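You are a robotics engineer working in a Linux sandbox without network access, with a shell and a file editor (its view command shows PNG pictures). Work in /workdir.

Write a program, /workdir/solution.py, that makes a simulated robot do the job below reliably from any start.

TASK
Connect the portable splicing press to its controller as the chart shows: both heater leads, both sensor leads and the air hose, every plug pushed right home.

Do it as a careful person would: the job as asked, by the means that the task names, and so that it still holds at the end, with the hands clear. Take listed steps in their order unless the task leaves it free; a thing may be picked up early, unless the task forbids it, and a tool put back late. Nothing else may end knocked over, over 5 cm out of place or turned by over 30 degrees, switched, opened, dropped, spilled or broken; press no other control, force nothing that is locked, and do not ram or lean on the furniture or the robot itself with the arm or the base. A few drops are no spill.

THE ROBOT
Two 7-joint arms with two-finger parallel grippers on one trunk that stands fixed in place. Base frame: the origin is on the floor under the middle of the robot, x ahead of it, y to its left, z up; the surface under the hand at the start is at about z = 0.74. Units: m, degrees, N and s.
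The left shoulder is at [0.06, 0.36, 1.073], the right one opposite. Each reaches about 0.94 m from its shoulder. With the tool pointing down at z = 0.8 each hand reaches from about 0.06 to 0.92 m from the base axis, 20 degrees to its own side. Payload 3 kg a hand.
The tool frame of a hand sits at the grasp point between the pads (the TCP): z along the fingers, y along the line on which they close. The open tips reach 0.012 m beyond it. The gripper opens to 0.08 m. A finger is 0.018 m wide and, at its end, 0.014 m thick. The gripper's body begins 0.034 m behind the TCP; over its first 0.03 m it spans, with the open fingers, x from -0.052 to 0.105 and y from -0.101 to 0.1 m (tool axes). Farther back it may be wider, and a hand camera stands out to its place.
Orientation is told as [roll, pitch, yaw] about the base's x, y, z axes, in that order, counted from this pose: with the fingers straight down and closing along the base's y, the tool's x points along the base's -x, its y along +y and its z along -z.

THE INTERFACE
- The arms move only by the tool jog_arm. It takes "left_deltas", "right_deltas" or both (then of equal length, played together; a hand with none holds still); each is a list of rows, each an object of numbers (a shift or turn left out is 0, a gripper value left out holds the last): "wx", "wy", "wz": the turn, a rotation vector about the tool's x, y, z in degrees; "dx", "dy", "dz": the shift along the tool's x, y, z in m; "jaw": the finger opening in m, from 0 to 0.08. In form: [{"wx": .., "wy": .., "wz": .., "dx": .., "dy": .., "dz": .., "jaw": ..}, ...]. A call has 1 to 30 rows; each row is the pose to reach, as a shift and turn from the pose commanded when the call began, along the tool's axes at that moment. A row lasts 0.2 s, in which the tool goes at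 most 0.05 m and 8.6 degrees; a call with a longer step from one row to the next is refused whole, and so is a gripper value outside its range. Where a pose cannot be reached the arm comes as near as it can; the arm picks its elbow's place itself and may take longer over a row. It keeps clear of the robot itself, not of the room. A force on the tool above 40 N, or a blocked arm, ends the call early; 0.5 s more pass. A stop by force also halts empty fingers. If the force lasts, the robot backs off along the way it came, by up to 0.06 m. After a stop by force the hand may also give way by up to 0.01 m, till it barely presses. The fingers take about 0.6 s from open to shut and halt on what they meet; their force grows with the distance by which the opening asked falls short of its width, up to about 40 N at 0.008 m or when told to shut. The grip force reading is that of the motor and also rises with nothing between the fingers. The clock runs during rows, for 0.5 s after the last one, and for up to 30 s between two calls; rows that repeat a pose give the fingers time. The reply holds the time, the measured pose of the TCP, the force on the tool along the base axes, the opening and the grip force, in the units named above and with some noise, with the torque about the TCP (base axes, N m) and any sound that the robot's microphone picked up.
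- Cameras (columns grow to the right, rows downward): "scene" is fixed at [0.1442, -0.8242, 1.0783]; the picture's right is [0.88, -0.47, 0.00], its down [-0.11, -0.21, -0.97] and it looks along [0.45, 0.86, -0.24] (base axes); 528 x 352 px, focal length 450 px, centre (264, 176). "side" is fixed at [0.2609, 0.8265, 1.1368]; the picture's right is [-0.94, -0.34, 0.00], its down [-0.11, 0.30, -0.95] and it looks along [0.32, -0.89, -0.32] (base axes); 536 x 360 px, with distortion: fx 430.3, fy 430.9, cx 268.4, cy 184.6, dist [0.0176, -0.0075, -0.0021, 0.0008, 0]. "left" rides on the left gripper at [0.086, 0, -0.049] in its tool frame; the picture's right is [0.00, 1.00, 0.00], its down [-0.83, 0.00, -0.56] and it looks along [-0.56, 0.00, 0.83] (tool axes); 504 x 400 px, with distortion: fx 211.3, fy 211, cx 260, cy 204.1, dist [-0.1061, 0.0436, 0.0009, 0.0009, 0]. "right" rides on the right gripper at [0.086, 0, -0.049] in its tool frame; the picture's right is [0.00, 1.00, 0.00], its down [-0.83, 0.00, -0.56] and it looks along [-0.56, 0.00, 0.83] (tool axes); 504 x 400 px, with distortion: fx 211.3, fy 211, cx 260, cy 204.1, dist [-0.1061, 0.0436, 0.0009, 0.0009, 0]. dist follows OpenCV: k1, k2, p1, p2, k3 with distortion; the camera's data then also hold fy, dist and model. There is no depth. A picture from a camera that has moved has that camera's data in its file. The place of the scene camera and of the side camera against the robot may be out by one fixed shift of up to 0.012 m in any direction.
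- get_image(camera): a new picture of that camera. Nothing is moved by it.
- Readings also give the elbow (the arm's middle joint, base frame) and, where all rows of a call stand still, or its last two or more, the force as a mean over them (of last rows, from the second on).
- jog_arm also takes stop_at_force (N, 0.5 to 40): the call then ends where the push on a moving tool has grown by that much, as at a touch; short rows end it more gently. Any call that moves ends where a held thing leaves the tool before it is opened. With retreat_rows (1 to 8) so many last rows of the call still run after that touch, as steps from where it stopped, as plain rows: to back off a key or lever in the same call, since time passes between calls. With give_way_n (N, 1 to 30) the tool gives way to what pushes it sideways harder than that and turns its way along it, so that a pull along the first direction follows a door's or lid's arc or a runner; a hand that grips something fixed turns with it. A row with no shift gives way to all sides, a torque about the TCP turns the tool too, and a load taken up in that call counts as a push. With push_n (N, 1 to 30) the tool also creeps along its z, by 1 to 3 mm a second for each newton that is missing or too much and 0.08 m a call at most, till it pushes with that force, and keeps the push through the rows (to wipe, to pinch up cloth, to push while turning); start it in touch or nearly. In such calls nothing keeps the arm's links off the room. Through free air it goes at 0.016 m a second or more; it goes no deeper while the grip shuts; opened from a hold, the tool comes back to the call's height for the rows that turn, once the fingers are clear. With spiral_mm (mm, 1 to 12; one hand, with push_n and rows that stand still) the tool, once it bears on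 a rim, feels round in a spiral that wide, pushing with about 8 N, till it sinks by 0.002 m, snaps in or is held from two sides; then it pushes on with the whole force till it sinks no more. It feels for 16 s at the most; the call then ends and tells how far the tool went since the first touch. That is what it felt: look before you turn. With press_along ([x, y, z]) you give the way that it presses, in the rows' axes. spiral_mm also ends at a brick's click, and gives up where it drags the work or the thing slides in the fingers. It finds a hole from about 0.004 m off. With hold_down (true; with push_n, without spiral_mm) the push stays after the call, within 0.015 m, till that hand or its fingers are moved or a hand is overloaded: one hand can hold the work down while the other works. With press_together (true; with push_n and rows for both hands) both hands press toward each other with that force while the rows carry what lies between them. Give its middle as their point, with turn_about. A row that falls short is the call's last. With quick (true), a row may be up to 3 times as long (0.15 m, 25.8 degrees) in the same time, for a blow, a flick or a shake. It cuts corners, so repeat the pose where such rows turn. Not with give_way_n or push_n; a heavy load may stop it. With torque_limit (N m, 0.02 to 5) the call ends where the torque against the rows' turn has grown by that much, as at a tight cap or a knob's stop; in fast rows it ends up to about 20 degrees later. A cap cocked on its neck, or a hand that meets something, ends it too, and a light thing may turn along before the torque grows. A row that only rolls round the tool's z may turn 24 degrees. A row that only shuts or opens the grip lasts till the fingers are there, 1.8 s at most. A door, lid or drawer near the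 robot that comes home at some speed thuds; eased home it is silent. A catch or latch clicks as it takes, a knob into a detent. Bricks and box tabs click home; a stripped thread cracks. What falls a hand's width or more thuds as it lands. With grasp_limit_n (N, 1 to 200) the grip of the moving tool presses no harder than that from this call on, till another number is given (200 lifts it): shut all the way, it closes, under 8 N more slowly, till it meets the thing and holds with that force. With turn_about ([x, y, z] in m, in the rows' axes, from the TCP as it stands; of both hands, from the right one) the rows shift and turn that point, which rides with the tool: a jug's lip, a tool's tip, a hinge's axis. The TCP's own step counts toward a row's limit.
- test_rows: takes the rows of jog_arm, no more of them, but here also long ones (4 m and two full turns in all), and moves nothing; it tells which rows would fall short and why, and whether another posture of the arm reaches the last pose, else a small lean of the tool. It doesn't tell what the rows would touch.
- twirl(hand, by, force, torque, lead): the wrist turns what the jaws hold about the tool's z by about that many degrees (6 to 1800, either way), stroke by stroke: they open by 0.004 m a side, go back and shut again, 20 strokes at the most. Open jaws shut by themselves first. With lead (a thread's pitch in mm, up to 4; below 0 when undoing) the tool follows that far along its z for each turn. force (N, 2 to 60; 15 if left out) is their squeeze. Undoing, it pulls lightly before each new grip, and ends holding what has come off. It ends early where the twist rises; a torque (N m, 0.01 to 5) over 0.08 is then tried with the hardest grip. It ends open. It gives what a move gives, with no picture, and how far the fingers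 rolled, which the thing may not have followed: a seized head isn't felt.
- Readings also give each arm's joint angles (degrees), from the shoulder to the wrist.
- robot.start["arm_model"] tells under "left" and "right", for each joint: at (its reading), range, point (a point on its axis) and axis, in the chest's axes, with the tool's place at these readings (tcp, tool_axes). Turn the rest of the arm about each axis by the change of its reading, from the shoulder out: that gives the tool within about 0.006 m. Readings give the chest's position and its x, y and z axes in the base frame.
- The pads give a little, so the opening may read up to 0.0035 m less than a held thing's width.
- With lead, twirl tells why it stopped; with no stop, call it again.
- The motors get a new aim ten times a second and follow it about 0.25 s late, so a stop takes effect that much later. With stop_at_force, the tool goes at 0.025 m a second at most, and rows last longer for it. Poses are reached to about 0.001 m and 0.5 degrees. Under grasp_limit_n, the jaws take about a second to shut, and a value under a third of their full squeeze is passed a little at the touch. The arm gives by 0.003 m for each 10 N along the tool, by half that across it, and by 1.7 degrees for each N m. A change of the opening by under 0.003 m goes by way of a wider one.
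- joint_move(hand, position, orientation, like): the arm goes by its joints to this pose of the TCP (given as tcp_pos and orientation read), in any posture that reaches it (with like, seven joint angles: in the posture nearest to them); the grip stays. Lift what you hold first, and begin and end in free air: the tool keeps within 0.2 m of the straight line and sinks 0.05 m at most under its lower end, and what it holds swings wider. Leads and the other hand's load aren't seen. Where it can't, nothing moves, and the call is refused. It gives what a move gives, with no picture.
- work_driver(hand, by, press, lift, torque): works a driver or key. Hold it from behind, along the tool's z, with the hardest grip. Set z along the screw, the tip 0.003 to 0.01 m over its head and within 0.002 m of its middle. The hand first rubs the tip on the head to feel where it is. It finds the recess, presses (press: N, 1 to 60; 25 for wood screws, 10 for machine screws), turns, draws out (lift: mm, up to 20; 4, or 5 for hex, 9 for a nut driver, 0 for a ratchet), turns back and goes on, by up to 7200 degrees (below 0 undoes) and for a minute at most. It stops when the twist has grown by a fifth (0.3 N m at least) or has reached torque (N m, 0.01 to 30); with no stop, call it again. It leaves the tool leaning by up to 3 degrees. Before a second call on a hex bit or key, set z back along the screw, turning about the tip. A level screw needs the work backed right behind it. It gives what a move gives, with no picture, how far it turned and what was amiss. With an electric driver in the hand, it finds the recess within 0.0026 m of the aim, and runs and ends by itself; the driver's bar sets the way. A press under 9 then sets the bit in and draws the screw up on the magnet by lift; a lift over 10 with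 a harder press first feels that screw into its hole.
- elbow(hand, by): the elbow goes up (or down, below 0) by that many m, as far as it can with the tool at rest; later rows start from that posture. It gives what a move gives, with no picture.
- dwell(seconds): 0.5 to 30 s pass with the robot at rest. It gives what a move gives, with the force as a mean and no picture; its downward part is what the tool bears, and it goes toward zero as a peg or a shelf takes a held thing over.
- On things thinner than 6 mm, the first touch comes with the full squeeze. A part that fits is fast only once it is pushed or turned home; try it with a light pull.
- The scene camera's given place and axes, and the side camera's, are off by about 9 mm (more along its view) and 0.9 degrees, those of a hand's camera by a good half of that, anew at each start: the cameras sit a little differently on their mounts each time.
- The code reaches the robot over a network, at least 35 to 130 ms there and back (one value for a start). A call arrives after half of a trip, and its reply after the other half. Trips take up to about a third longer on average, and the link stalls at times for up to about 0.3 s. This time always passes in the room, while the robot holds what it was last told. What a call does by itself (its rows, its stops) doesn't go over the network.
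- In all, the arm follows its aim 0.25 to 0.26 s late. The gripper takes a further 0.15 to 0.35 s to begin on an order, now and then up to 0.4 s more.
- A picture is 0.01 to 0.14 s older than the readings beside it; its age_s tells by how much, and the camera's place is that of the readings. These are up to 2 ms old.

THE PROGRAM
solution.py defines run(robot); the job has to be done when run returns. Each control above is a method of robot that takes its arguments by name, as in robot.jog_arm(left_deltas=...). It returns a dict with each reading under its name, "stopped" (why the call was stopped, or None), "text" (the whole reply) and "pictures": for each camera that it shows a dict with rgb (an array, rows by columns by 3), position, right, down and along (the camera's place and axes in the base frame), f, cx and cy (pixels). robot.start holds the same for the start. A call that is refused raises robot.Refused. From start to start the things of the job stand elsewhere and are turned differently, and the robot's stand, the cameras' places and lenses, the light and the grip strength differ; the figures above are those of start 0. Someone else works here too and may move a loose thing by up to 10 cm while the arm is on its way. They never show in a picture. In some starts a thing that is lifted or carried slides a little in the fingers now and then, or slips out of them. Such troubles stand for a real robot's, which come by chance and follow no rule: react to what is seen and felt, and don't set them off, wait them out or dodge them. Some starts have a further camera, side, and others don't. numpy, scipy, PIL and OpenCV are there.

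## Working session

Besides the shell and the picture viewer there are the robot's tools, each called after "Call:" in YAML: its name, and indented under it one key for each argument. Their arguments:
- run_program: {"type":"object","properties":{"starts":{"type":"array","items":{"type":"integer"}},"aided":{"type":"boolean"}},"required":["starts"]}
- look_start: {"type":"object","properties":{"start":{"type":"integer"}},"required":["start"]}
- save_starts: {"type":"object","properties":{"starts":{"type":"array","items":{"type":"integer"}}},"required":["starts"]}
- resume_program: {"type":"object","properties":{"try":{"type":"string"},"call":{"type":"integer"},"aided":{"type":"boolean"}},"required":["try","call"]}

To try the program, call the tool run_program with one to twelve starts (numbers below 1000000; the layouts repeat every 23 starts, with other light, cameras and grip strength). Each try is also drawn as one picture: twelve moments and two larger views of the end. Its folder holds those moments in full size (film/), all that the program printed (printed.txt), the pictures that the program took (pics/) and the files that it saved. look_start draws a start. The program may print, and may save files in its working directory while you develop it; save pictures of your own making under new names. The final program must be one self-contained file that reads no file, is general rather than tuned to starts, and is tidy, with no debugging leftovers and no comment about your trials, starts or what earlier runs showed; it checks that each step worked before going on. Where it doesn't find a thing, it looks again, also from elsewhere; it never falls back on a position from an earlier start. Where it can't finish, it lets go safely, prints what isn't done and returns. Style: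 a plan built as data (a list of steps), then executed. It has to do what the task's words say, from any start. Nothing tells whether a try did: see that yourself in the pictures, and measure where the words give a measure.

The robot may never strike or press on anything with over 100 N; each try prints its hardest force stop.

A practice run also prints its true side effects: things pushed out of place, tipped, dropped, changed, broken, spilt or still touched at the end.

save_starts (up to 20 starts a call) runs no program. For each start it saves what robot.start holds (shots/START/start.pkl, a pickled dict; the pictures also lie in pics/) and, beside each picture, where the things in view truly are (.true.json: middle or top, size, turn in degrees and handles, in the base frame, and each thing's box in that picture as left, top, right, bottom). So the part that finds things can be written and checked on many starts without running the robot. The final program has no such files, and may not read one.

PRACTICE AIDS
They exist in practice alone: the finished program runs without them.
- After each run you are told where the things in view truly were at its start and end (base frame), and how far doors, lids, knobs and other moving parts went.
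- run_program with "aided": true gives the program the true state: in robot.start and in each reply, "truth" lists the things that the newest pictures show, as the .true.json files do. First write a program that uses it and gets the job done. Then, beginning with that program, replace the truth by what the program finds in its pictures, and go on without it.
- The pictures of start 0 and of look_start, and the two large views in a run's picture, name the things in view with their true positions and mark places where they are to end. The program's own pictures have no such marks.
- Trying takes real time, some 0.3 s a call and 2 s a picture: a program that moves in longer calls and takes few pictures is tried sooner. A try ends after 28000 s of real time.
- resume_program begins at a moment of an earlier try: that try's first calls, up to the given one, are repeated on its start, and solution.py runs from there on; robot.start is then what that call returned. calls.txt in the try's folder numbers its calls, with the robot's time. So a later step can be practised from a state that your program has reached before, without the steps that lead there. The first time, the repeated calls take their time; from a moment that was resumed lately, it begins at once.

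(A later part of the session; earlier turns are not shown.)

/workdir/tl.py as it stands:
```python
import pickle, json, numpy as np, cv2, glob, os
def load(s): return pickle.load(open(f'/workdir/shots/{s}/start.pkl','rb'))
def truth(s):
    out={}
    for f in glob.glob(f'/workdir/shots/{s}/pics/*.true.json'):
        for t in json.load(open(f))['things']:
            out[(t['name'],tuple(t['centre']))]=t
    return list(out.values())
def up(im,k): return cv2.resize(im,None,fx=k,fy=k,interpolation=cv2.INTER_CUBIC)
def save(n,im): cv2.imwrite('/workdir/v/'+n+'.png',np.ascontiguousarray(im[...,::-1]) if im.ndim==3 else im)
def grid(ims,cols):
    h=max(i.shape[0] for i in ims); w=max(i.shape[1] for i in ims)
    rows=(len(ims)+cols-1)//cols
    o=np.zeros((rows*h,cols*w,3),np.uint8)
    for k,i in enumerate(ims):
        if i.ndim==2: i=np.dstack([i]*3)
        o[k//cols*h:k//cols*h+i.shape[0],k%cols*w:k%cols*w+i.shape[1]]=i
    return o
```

View /workdir/v/a.png

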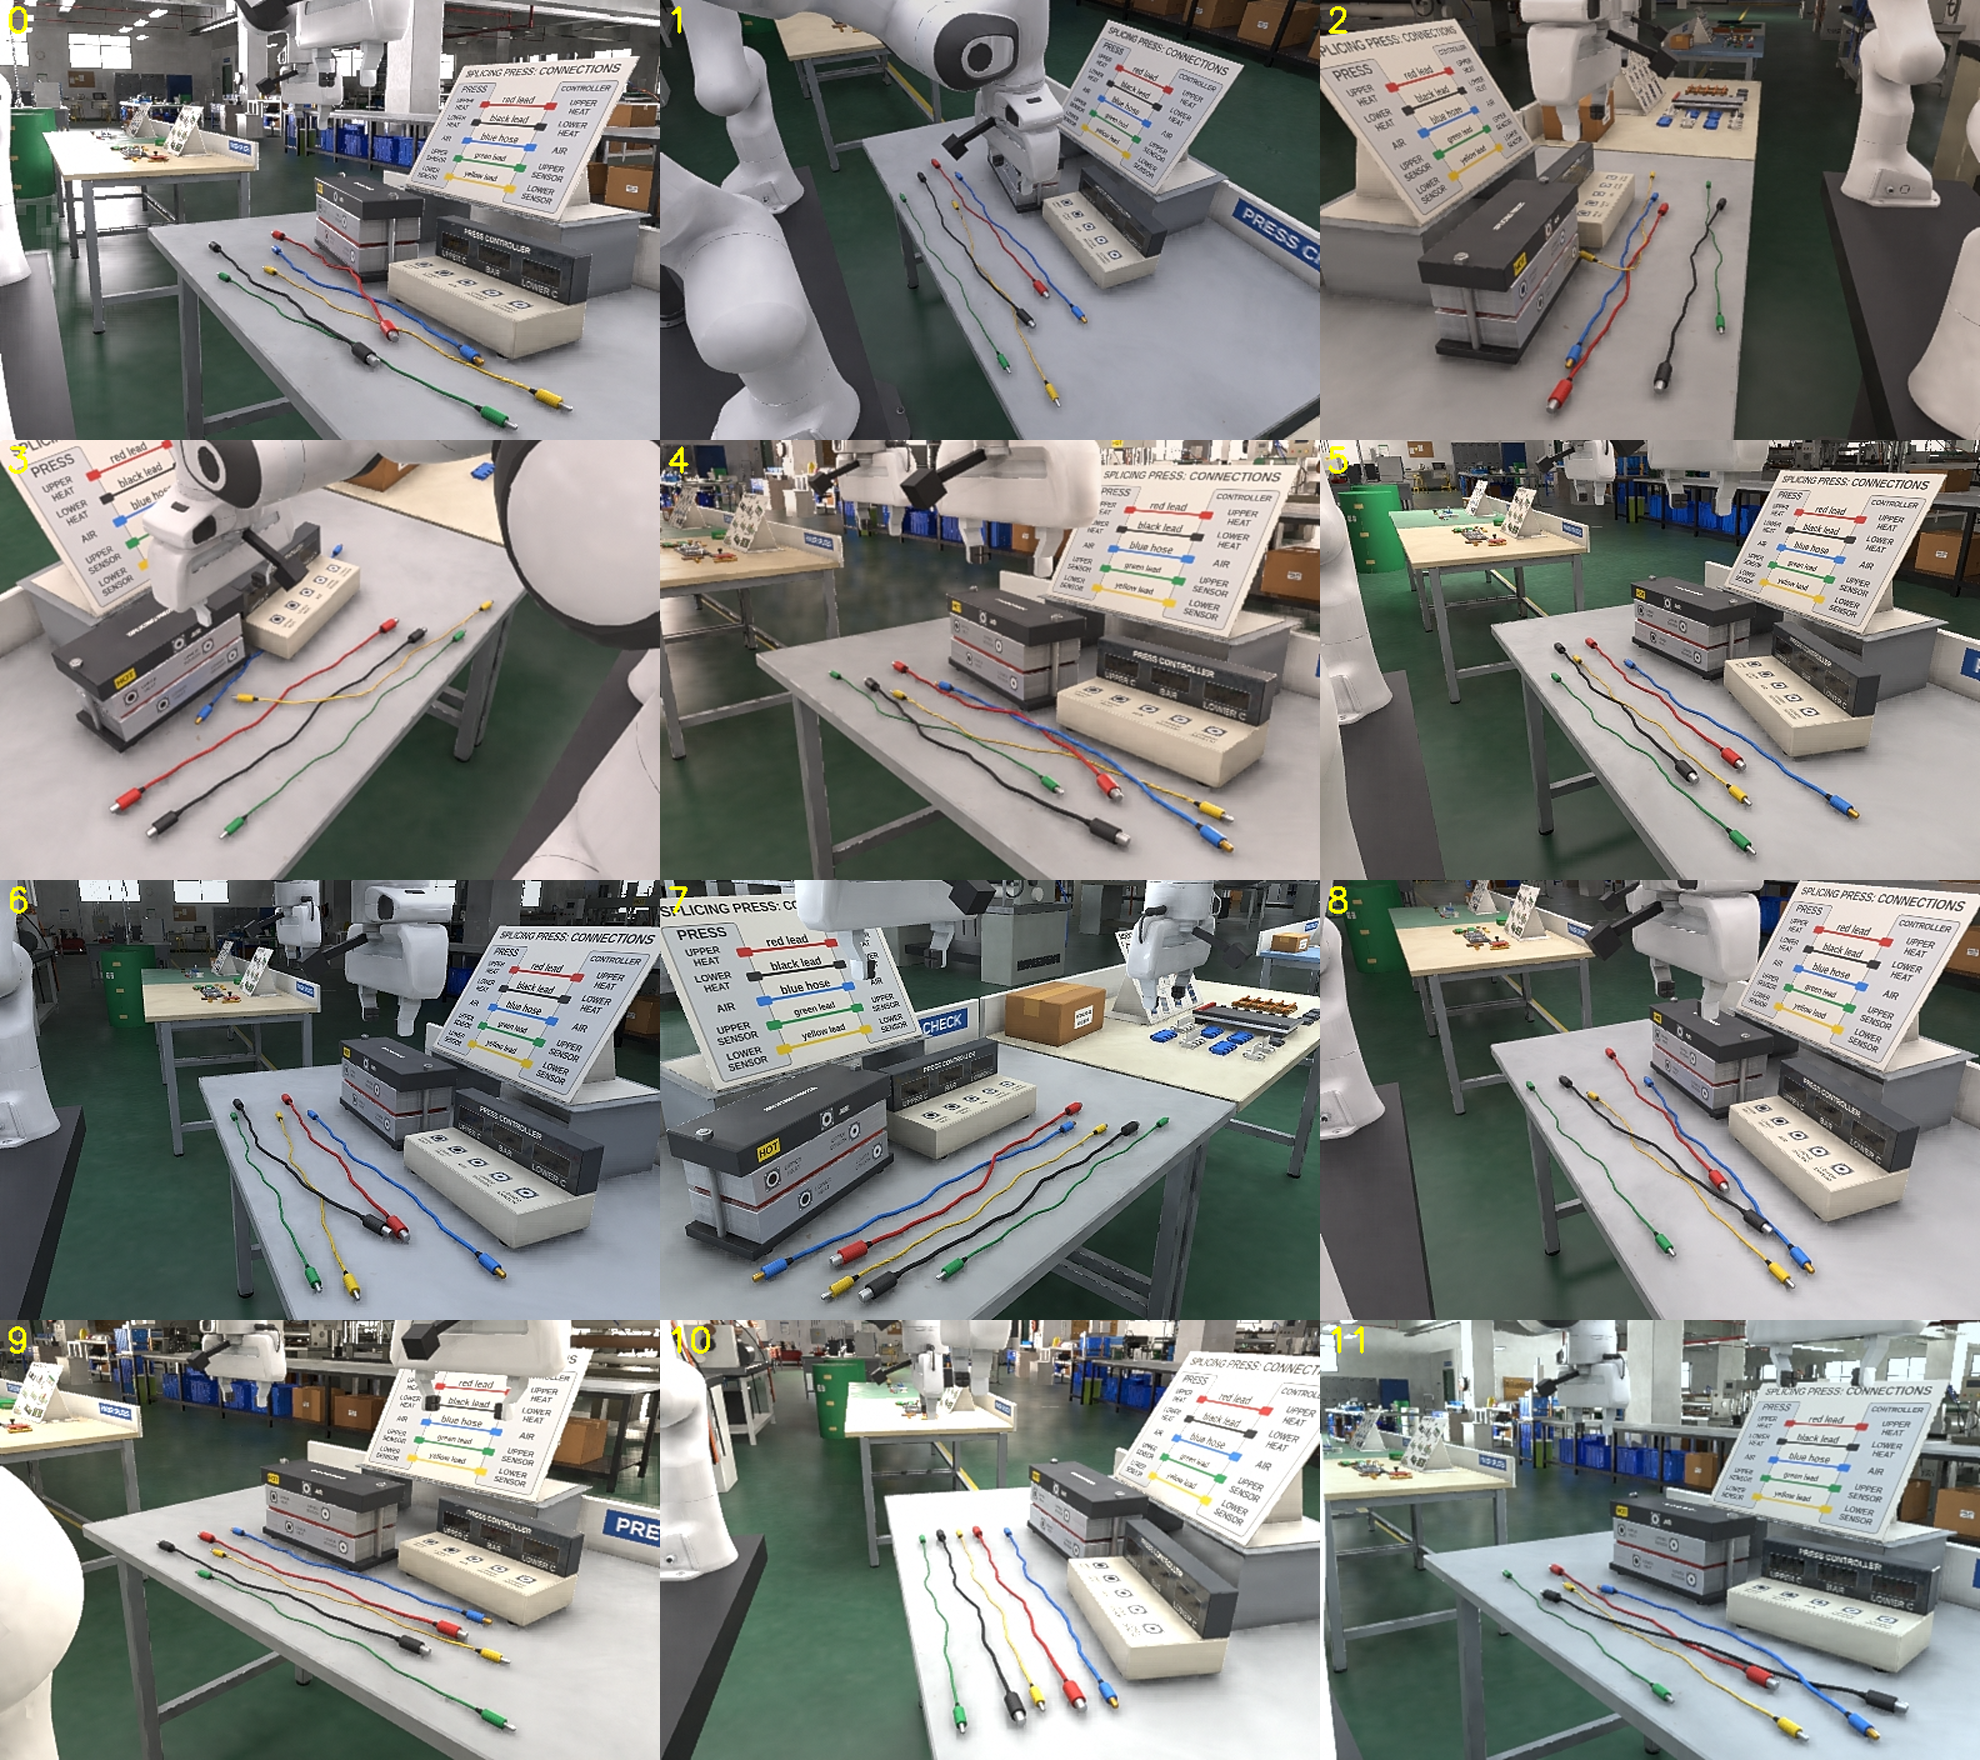

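View /workdir/v/b.png

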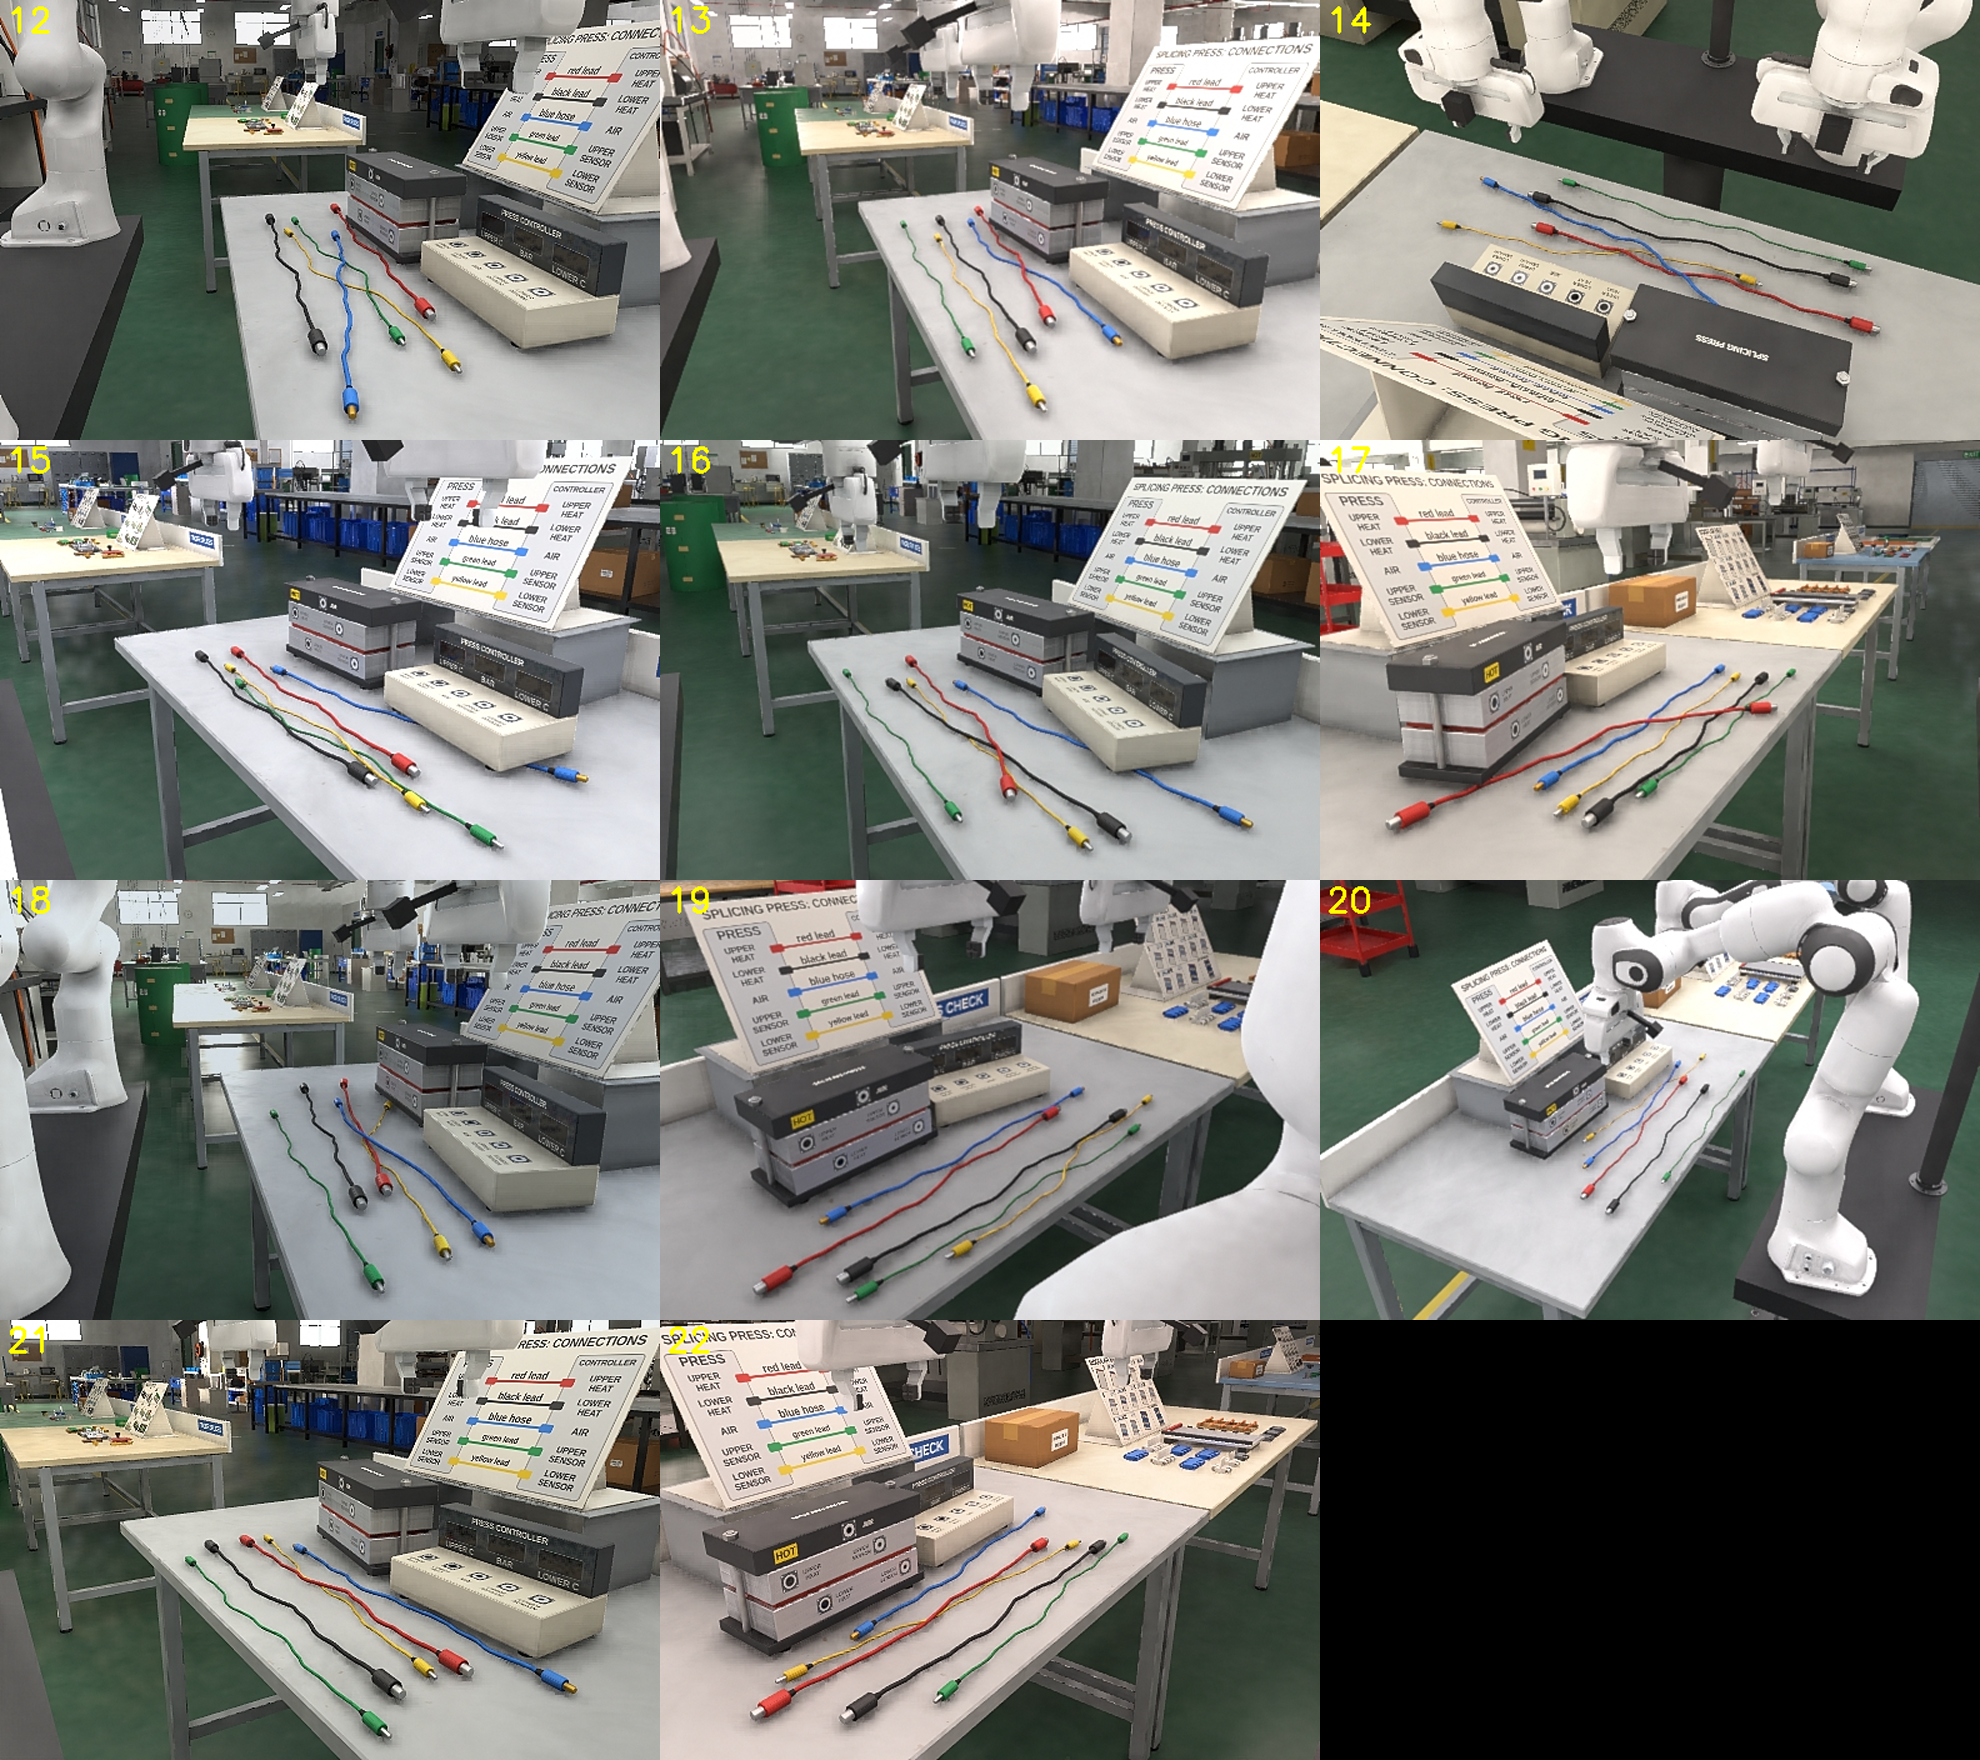

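```bash
cd /workdir; python3 -c "
from tl import *
for s in range(23):
    T=truth(s)
    print(s, [(t['name'][:14],t['centre'],t['yaw']) for t in T if 'press' in t['name']])
    for c in ['red','black','blue','green','yellow']:
        P=sorted([t for t in T if t['name'].startswith(c) and 'plug' in t['name']],key=lambda t:-t['centre'][1])
        print('    ',c[:5].ljust(5),' | '.join('%.3f %.3f %.3f y%d t%d'%(*t['centre'],t['yaw'],t['tilt']) for t in P))
"
```

```text
0 [('portable splic', [0.74, 0.147, 0.824], -100.0)]
     red   0.655 0.388 0.750 y7 t90 | 0.579 -0.192 0.750 y163 t90
     black 0.488 0.353 0.750 y2 t90 | 0.508 -0.240 0.750 y-173 t89
     blue  0.602 0.276 0.748 y-8 t90 | 0.633 -0.302 0.748 y-6 t90
     green 0.445 0.151 0.747 y11 t90 | 0.557 -0.425 0.747 y-169 t90
     yello 0.536 0.151 0.747 y10 t90 | 0.638 -0.426 0.747 y-170 t90
1 [('portable splic', [0.707, 0.109, 0.824], -100.0), ('press controll', [0.731, -0.211, 0.806], -95.0)]
     red   0.518 0.307 0.750 y2 t90 | 0.536 -0.285 0.750 y-178 t90
     black 0.454 0.254 0.750 y180 t90 | 0.467 -0.337 0.750 y9 t90
     blue  0.556 0.212 0.748 y-179 t90 | 0.569 -0.375 0.748 y-179 t90
     green 0.383 -0.408 0.747 y-179 t90
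     yello 0.490 0.082 0.747 y-4 t90 | 0.429 -0.498 0.747 y176 t90
2 [('press controll', [0.697, -0.06, 0.806], -90.0)]
     red   0.568 0.467 0.750 y175 t90 | 0.545 -0.125 0.750 y-3 t90
     black 0.447 0.408 0.750 y-1 t90 | 0.419 -0.184 0.750 y174 t90
     blue  0.577 0.391 0.748 y-180 t90 | 0.579 -0.197 0.748 y-8 t89
     green 0.383 0.273 0.747 y8 t90 | 0.462 -0.308 0.747 y-177 t90
     yello 0.638 0.142 0.763 y65 t99 | 0.616 -0.348 0.747 y6 t90
3 [('portable splic', [0.788, 0.172, 0.824], -92.0)]
     red   0.653 0.376 0.750 y-9 t90 | 0.564 -0.210 0.750 y171 t90
     black 0.578 0.371 0.750 y-8 t90 | 0.502 -0.217 0.750 y173 t90
     blue  0.690 0.181 0.748 y-167 t90 | 0.820 -0.391 0.748 y-167 t90
     green 0.495 0.316 0.747 y-6 t90 | 0.436 -0.268 0.747 y174 t90
     yello 0.659 0.112 0.747 y124 t88 | 0.437 -0.393 0.747 y-12 t90
4 [('portable splic', [0.833, 0.244, 0.824], -97.0)]
     red   0.698 0.435 0.750 y-1 t90 | 0.672 -0.147 0.750 y163 t89
     black 0.605 0.381 0.750 y-5 t90 | 0.595 -0.210 0.750 y-171 t90
     blue  0.712 0.290 0.748 y-170 t90 | 0.684 -0.291 0.748 y-13 t90
     green 0.575 0.483 0.747 y-176 t90 | 0.620 -0.093 0.747 y-8 t90
     yello 0.621 0.308 0.747 y5 t90 | 0.731 -0.261 0.747 y178 t90
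5 [('portable splic', [0.759, 0.261, 0.824], -82.0)]
     red   0.584 0.435 0.750 y0 t90 | 0.583 -0.158 0.750 y180 t90
     black 0.504 0.439 0.750 y0 t90 | 0.503 -0.155 0.750 y180 t90
     blue  0.611 0.268 0.748 y-177 t90 | 0.644 -0.318 0.748 y-177 t90
     green 0.443 0.276 0.747 y4 t90 | 0.487 -0.309 0.747 y-176 t90
     yello 0.518 0.353 0.747 y2 t90 | 0.539 -0.234 0.747 y-178 t90
6 [('portable splic', [0.804, 0.141, 0.824], -89.0)]
     red   0.628 0.347 0.750 y-180 t90 | 0.630 -0.246 0.750 y1 t90
     black 0.512 0.350 0.750 y-177 t90 | 0.604 -0.230 0.750 y20 t89
     blue  0.656 0.228 0.748 y-175 t90 | 0.704 -0.357 0.748 y-176 t90
     green 0.489 0.279 0.747 y0 t90 | 0.488 -0.308 0.747 y180 t90
     yello 0.584 0.248 0.747 y-5 t90 | 0.527 -0.336 0.747 y0 t90
7 [('portable splic', [0.853, 0.172, 0.824], -76.0)]
     red   0.682 0.216 0.750 y-6 t90 | 0.730 -0.369 0.750 y-179 t90
     black 0.606 0.234 0.750 y-1 t90 | 0.600 -0.359 0.750 y179 t90
     blue  0.728 0.297 0.748 y179 t90 | 0.692 -0.289 0.748 y179 t90
     green 0.568 0.153 0.747 y0 t90 | 0.570 -0.434 0.747 y-180 t90
     yello 0.642 0.263 0.747 y0 t90 | 0.642 -0.324 0.747 y180 t90
8 [('portable splic', [0.764, 0.137, 0.824], -91.0)]
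     red   0.654 0.406 0.750 y-6 t90 | 0.596 -0.184 0.750 y174 t90
     black 0.500 0.294 0.750 y-173 t90 | 0.590 -0.291 0.750 y9 t90
     blue  0.664 0.208 0.748 y173 t90 | 0.597 -0.375 0.748 y173 t90
     green 0.426 0.315 0.747 y3 t90 | 0.456 -0.271 0.747 y-177 t90
     yello 0.530 0.200 0.747 y-168 t90 | 0.558 -0.383 0.747 y-178 t90
9 [('portable splic', [0.819, 0.102, 0.824], -91.0)]
     red   0.651 0.303 0.750 y4 t90 | 0.691 -0.289 0.750 y-176 t90
     black 0.560 0.314 0.750 y6 t90 | 0.615 -0.276 0.750 y-175 t90
     blue  0.725 0.292 0.748 y-177 t90 | 0.759 -0.294 0.748 y-177 t90
     green 0.541 0.144 0.747 y9 t90 | 0.556 -0.442 0.747 y179 t90
     yello 0.620 0.215 0.747 y6 t90 | 0.676 -0.369 0.747 y-175 t90
10 [('portable splic', [0.841, 0.256, 0.824], -86.0)]
     red   0.642 0.378 0.750 y-1 t90 | 0.636 -0.215 0.750 y179 t90
     black 0.557 0.373 0.750 y0 t90 | 0.556 -0.220 0.750 y180 t90
     blue  0.712 0.365 0.748 y177 t90 | 0.680 -0.221 0.748 y177 t90
     green 0.514 0.366 0.747 y-2 t90 | 0.488 -0.220 0.747 y177 t90
     yello 0.601 0.381 0.747 y-1 t90 | 0.590 -0.206 0.747 y179 t90
11 [('portable splic', [0.808, 0.153, 0.824], -87.0)]
     red   0.636 0.340 0.750 y-2 t90 | 0.617 -0.254 0.750 y-180 t90
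     black 0.548 0.193 0.750 y-170 t90 | 0.694 -0.382 0.750 y16 t90
     blue  0.656 0.174 0.748 y-162 t90 | 0.626 -0.399 0.748 y-176 t88
     green 0.541 0.376 0.747 y-5 t90 | 0.490 -0.209 0.747 y175 t90
     yello 0.604 0.229 0.747 y-5 t90 | 0.557 -0.356 0.747 y175 t90
12 [('portable splic', [0.686, 0.168, 0.824], -85.0)]
     red   0.616 0.418 0.750 y179 t90 | 0.607 -0.175 0.750 y179 t90
     black 0.451 0.355 0.750 y-1 t90 | 0.440 -0.237 0.750 y179 t90
     blue  0.567 0.207 0.748 y175 t90 | 0.448 -0.369 0.748 y-11 t90
     green 0.505 0.341 0.747 y3 t90 | 0.544 -0.238 0.747 y-179 t90
     yello 0.478 0.251 0.747 y-169 t90 | 0.583 -0.314 0.747 y-1 t90
13 [('portable splic', [0.83, 0.198, 0.824], -87.0)]
     red   0.774 0.447 0.750 y-9 t90 | 0.674 -0.138 0.750 y167 t90
     black 0.659 0.401 0.750 y-4 t90 | 0.615 -0.190 0.750 y176 t90
     blue  0.724 0.361 0.748 y163 t90 | 0.732 -0.218 0.748 y-7 t90
     green 0.571 0.411 0.747 y-3 t90 | 0.538 -0.175 0.747 y177 t90
     yello 0.621 0.281 0.747 y-4 t90 | 0.575 -0.304 0.747 y176 t90
14 [('press controll', [0.693, -0.038, 0.806], -90.0)]
     red   0.517 0.460 0.750 y-179 t90 | 0.524 -0.133 0.750 y2 t90
     black 0.439 0.411 0.750 y1 t90 | 0.454 -0.181 0.750 y-179 t90
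     blue  0.582 0.264 0.748 y158 t90 | 0.453 -0.304 0.748 y-10 t90
     green 0.393 0.436 0.747 y0 t90 | 0.393 -0.151 0.747 y180 t90
     yello 0.495 0.262 0.747 y-4 t90 | 0.582 -0.314 0.747 y-172 t90
15 [('portable splic', [0.757, 0.221, 0.824], -88.0)]
     red   0.592 0.402 0.750 y-2 t90 | 0.574 -0.191 0.750 y178 t90
     black 0.515 0.413 0.750 y179 t90 | 0.512 -0.180 0.750 y3 t90
     blue  0.614 0.250 0.748 y-168 t90 | 0.736 -0.324 0.750 y75 t98
     green 0.519 0.222 0.747 y-6 t90 | 0.548 -0.360 0.747 y-177 t90
     yello 0.539 0.316 0.747 y-178 t90 | 0.530 -0.267 0.747 y-3 t90
16 [('portable splic', [0.818, 0.197, 0.824], -78.0)]
     red   0.627 0.351 0.750 y-2 t90 | 0.569 -0.235 0.750 y162 t90
     black 0.546 0.219 0.750 y-171 t90 | 0.640 -0.367 0.750 y6 t90
     blue  0.669 0.165 0.748 y-168 t90 | 0.791 -0.410 0.748 y-168 t90
     green 0.480 0.332 0.747 y0 t90 | 0.482 -0.255 0.747 y-180 t90
     yello 0.584 0.219 0.747 y1 t90 | 0.593 -0.368 0.747 y-179 t90
17 [('portable splic', [0.81, 0.203, 0.824], -77.0)]
     red   0.734 0.432 0.750 y-6 t90 | 0.491 -0.082 0.750 y135 t88
     black 0.548 0.336 0.750 y-1 t90 | 0.542 -0.257 0.750 y180 t90
     blue  0.650 0.292 0.748 y179 t90 | 0.645 -0.295 0.748 y175 t90
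     green 0.528 0.257 0.747 y-2 t90 | 0.504 -0.330 0.747 y177 t90
     yello 0.592 0.333 0.747 y0 t90 | 0.595 -0.254 0.747 y-180 t90
18 [('portable splic', [0.739, 0.127, 0.824], -92.0)]
     red   0.629 0.340 0.750 y-17 t90 | 0.515 -0.244 0.750 y170 t90
     black 0.525 0.316 0.750 y-6 t90 | 0.467 -0.274 0.750 y174 t90
     blue  0.570 0.183 0.748 y173 t90 | 0.578 -0.399 0.748 y-6 t90
     green 0.424 0.138 0.747 y0 t90 | 0.428 -0.449 0.747 y-180 t90
     yello 0.666 0.140 0.747 y-29 t90 | 0.520 -0.413 0.747 y169 t90
19 [('portable splic', [0.795, 0.133, 0.824], -89.0)]
     red   0.606 0.368 0.750 y3 t90 | 0.639 -0.224 0.750 y-177 t90
     black 0.545 0.288 0.750 y-1 t90 | 0.538 -0.305 0.750 y1 t90
     blue  0.668 0.243 0.748 y179 t90 | 0.664 -0.344 0.748 y179 t90
     green 0.510 0.302 0.747 y-3 t90 | 0.488 -0.282 0.747 y-176 t90
     yello 0.480 0.168 0.747 y-5 t90 | 0.536 -0.411 0.747 y-174 t90
20 [('press controll', [0.742, -0.157, 0.806], -93.0)]
     red   0.570 0.404 0.750 y1 t90 | 0.580 -0.189 0.750 y-179 t90
     black 0.490 0.423 0.750 y1 t90 | 0.499 -0.170 0.750 y-179 t90
     blue  0.629 0.303 0.748 y179 t90 | 0.640 -0.282 0.748 y3 t89
     green 0.425 0.268 0.747 y0 t90 | 0.428 -0.319 0.747 y-180 t90
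     yello 0.686 0.207 0.747 y-10 t90 | 0.587 -0.368 0.747 y-179 t90
21 [('press controll', [0.743, -0.076, 0.806], -87.0)]
     red   0.578 0.416 0.750 y1 t90 | 0.585 -0.176 0.750 y-179 t90
     black 0.503 0.419 0.750 y-1 t90 | 0.489 -0.174 0.750 y179 t90
     blue  0.647 0.322 0.748 y-179 t90 | 0.657 -0.265 0.748 y-179 t90
     green 0.442 0.360 0.747 y-1 t90 | 0.434 -0.227 0.747 y179 t90
     yello 0.625 0.417 0.747 y-7 t90 | 0.549 -0.165 0.747 y173 t90
22 [('portable splic', [0.835, 0.151, 0.824], -91.0)]
     red   0.685 0.362 0.750 y-180 t90 | 0.692 -0.231 0.750 y1 t90
     black 0.598 0.307 0.750 y0 t90 | 0.598 -0.287 0.750 y-180 t90
     blue  0.728 0.182 0.748 y-174 t90 | 0.795 -0.401 0.748 y-174 t90
     green 0.540 0.222 0.747 y4 t90 | 0.581 -0.363 0.747 y-176 t90
     yello 0.720 0.307 0.747 y-6 t90 | 0.644 -0.275 0.747 y173 t90
```

```bash
cd /workdir; python3 -c "
from tl import *
ims=[]
for s in (2,3,14,15,16,18):
    for c in ('left','right'):
        im=load(s)['pictures'][c]['rgb'][::-1,::-1].copy()
        cv2.putText(im,str(s),(5,25),0,0.9,(255,255,0),2)
        ims.append(im)
save('a',grid(ims,4))
"
```

```text
(no output)
```

View /workdir/v/a.png

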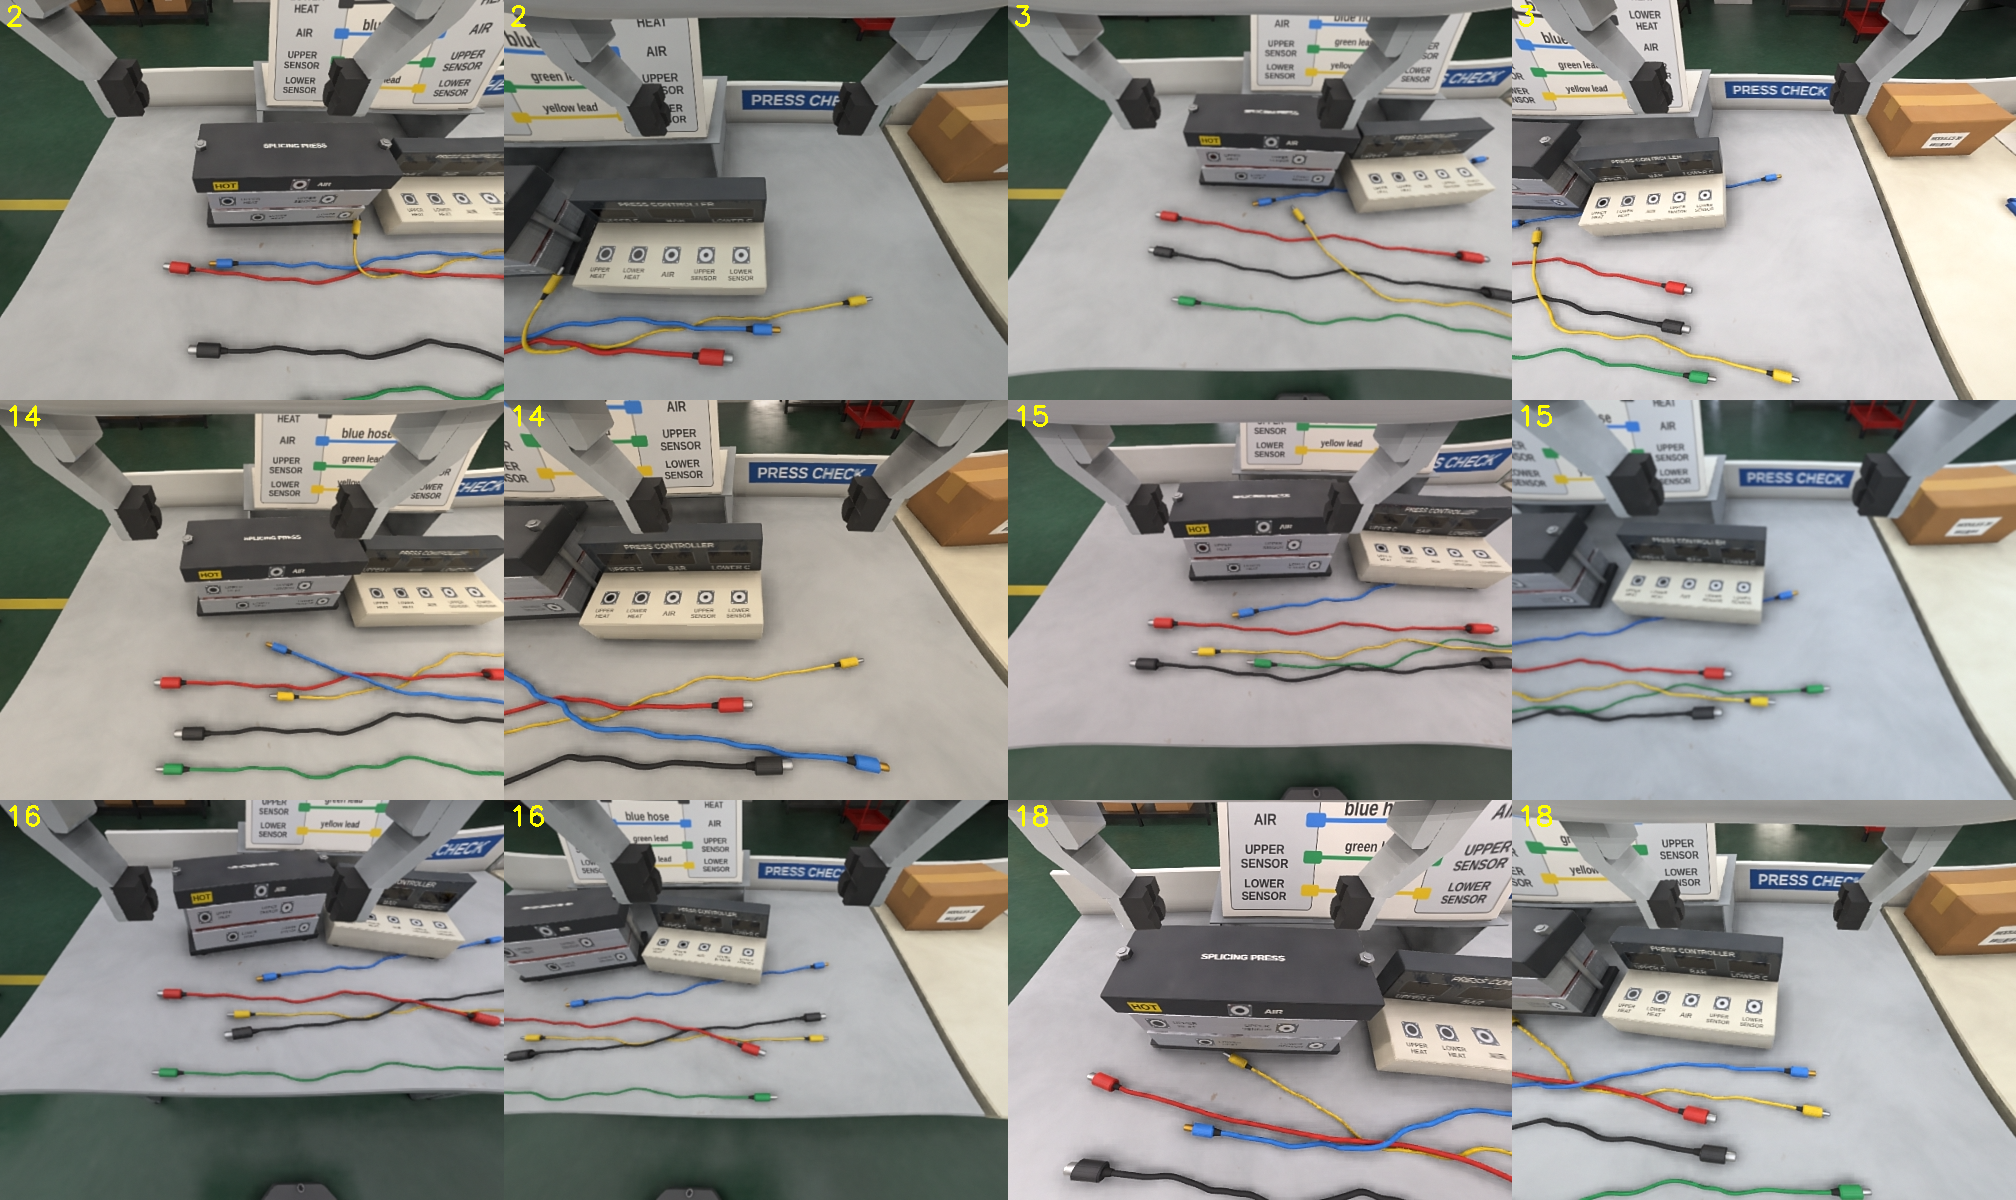

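```bash
cd /workdir; python3 -c "
from tl import *
a=load(0)['pictures']['left']['rgb'][260:340,110:190]
g=lambda im:(255*(im/255.)**0.55).astype(np.uint8)
b=load(18)['pictures']['left']['rgb'][260:340,320:400]
c=load(8)['pictures']['scene']['rgb'][0:130,190:350]
d=load(0)['pictures']['side']['rgb'][0:130,110:270]
e=load(17)['pictures']['scene']['rgb'][0:130,180:340]
f=load(16)['pictures']['scene']['rgb'][190:320,300:460]
save('a',grid([up(g(a),6),up(g(b),6),up(c,4),up(d,4),up(e,4),up(f,4)],3))
"
```

```text
(no output)
```

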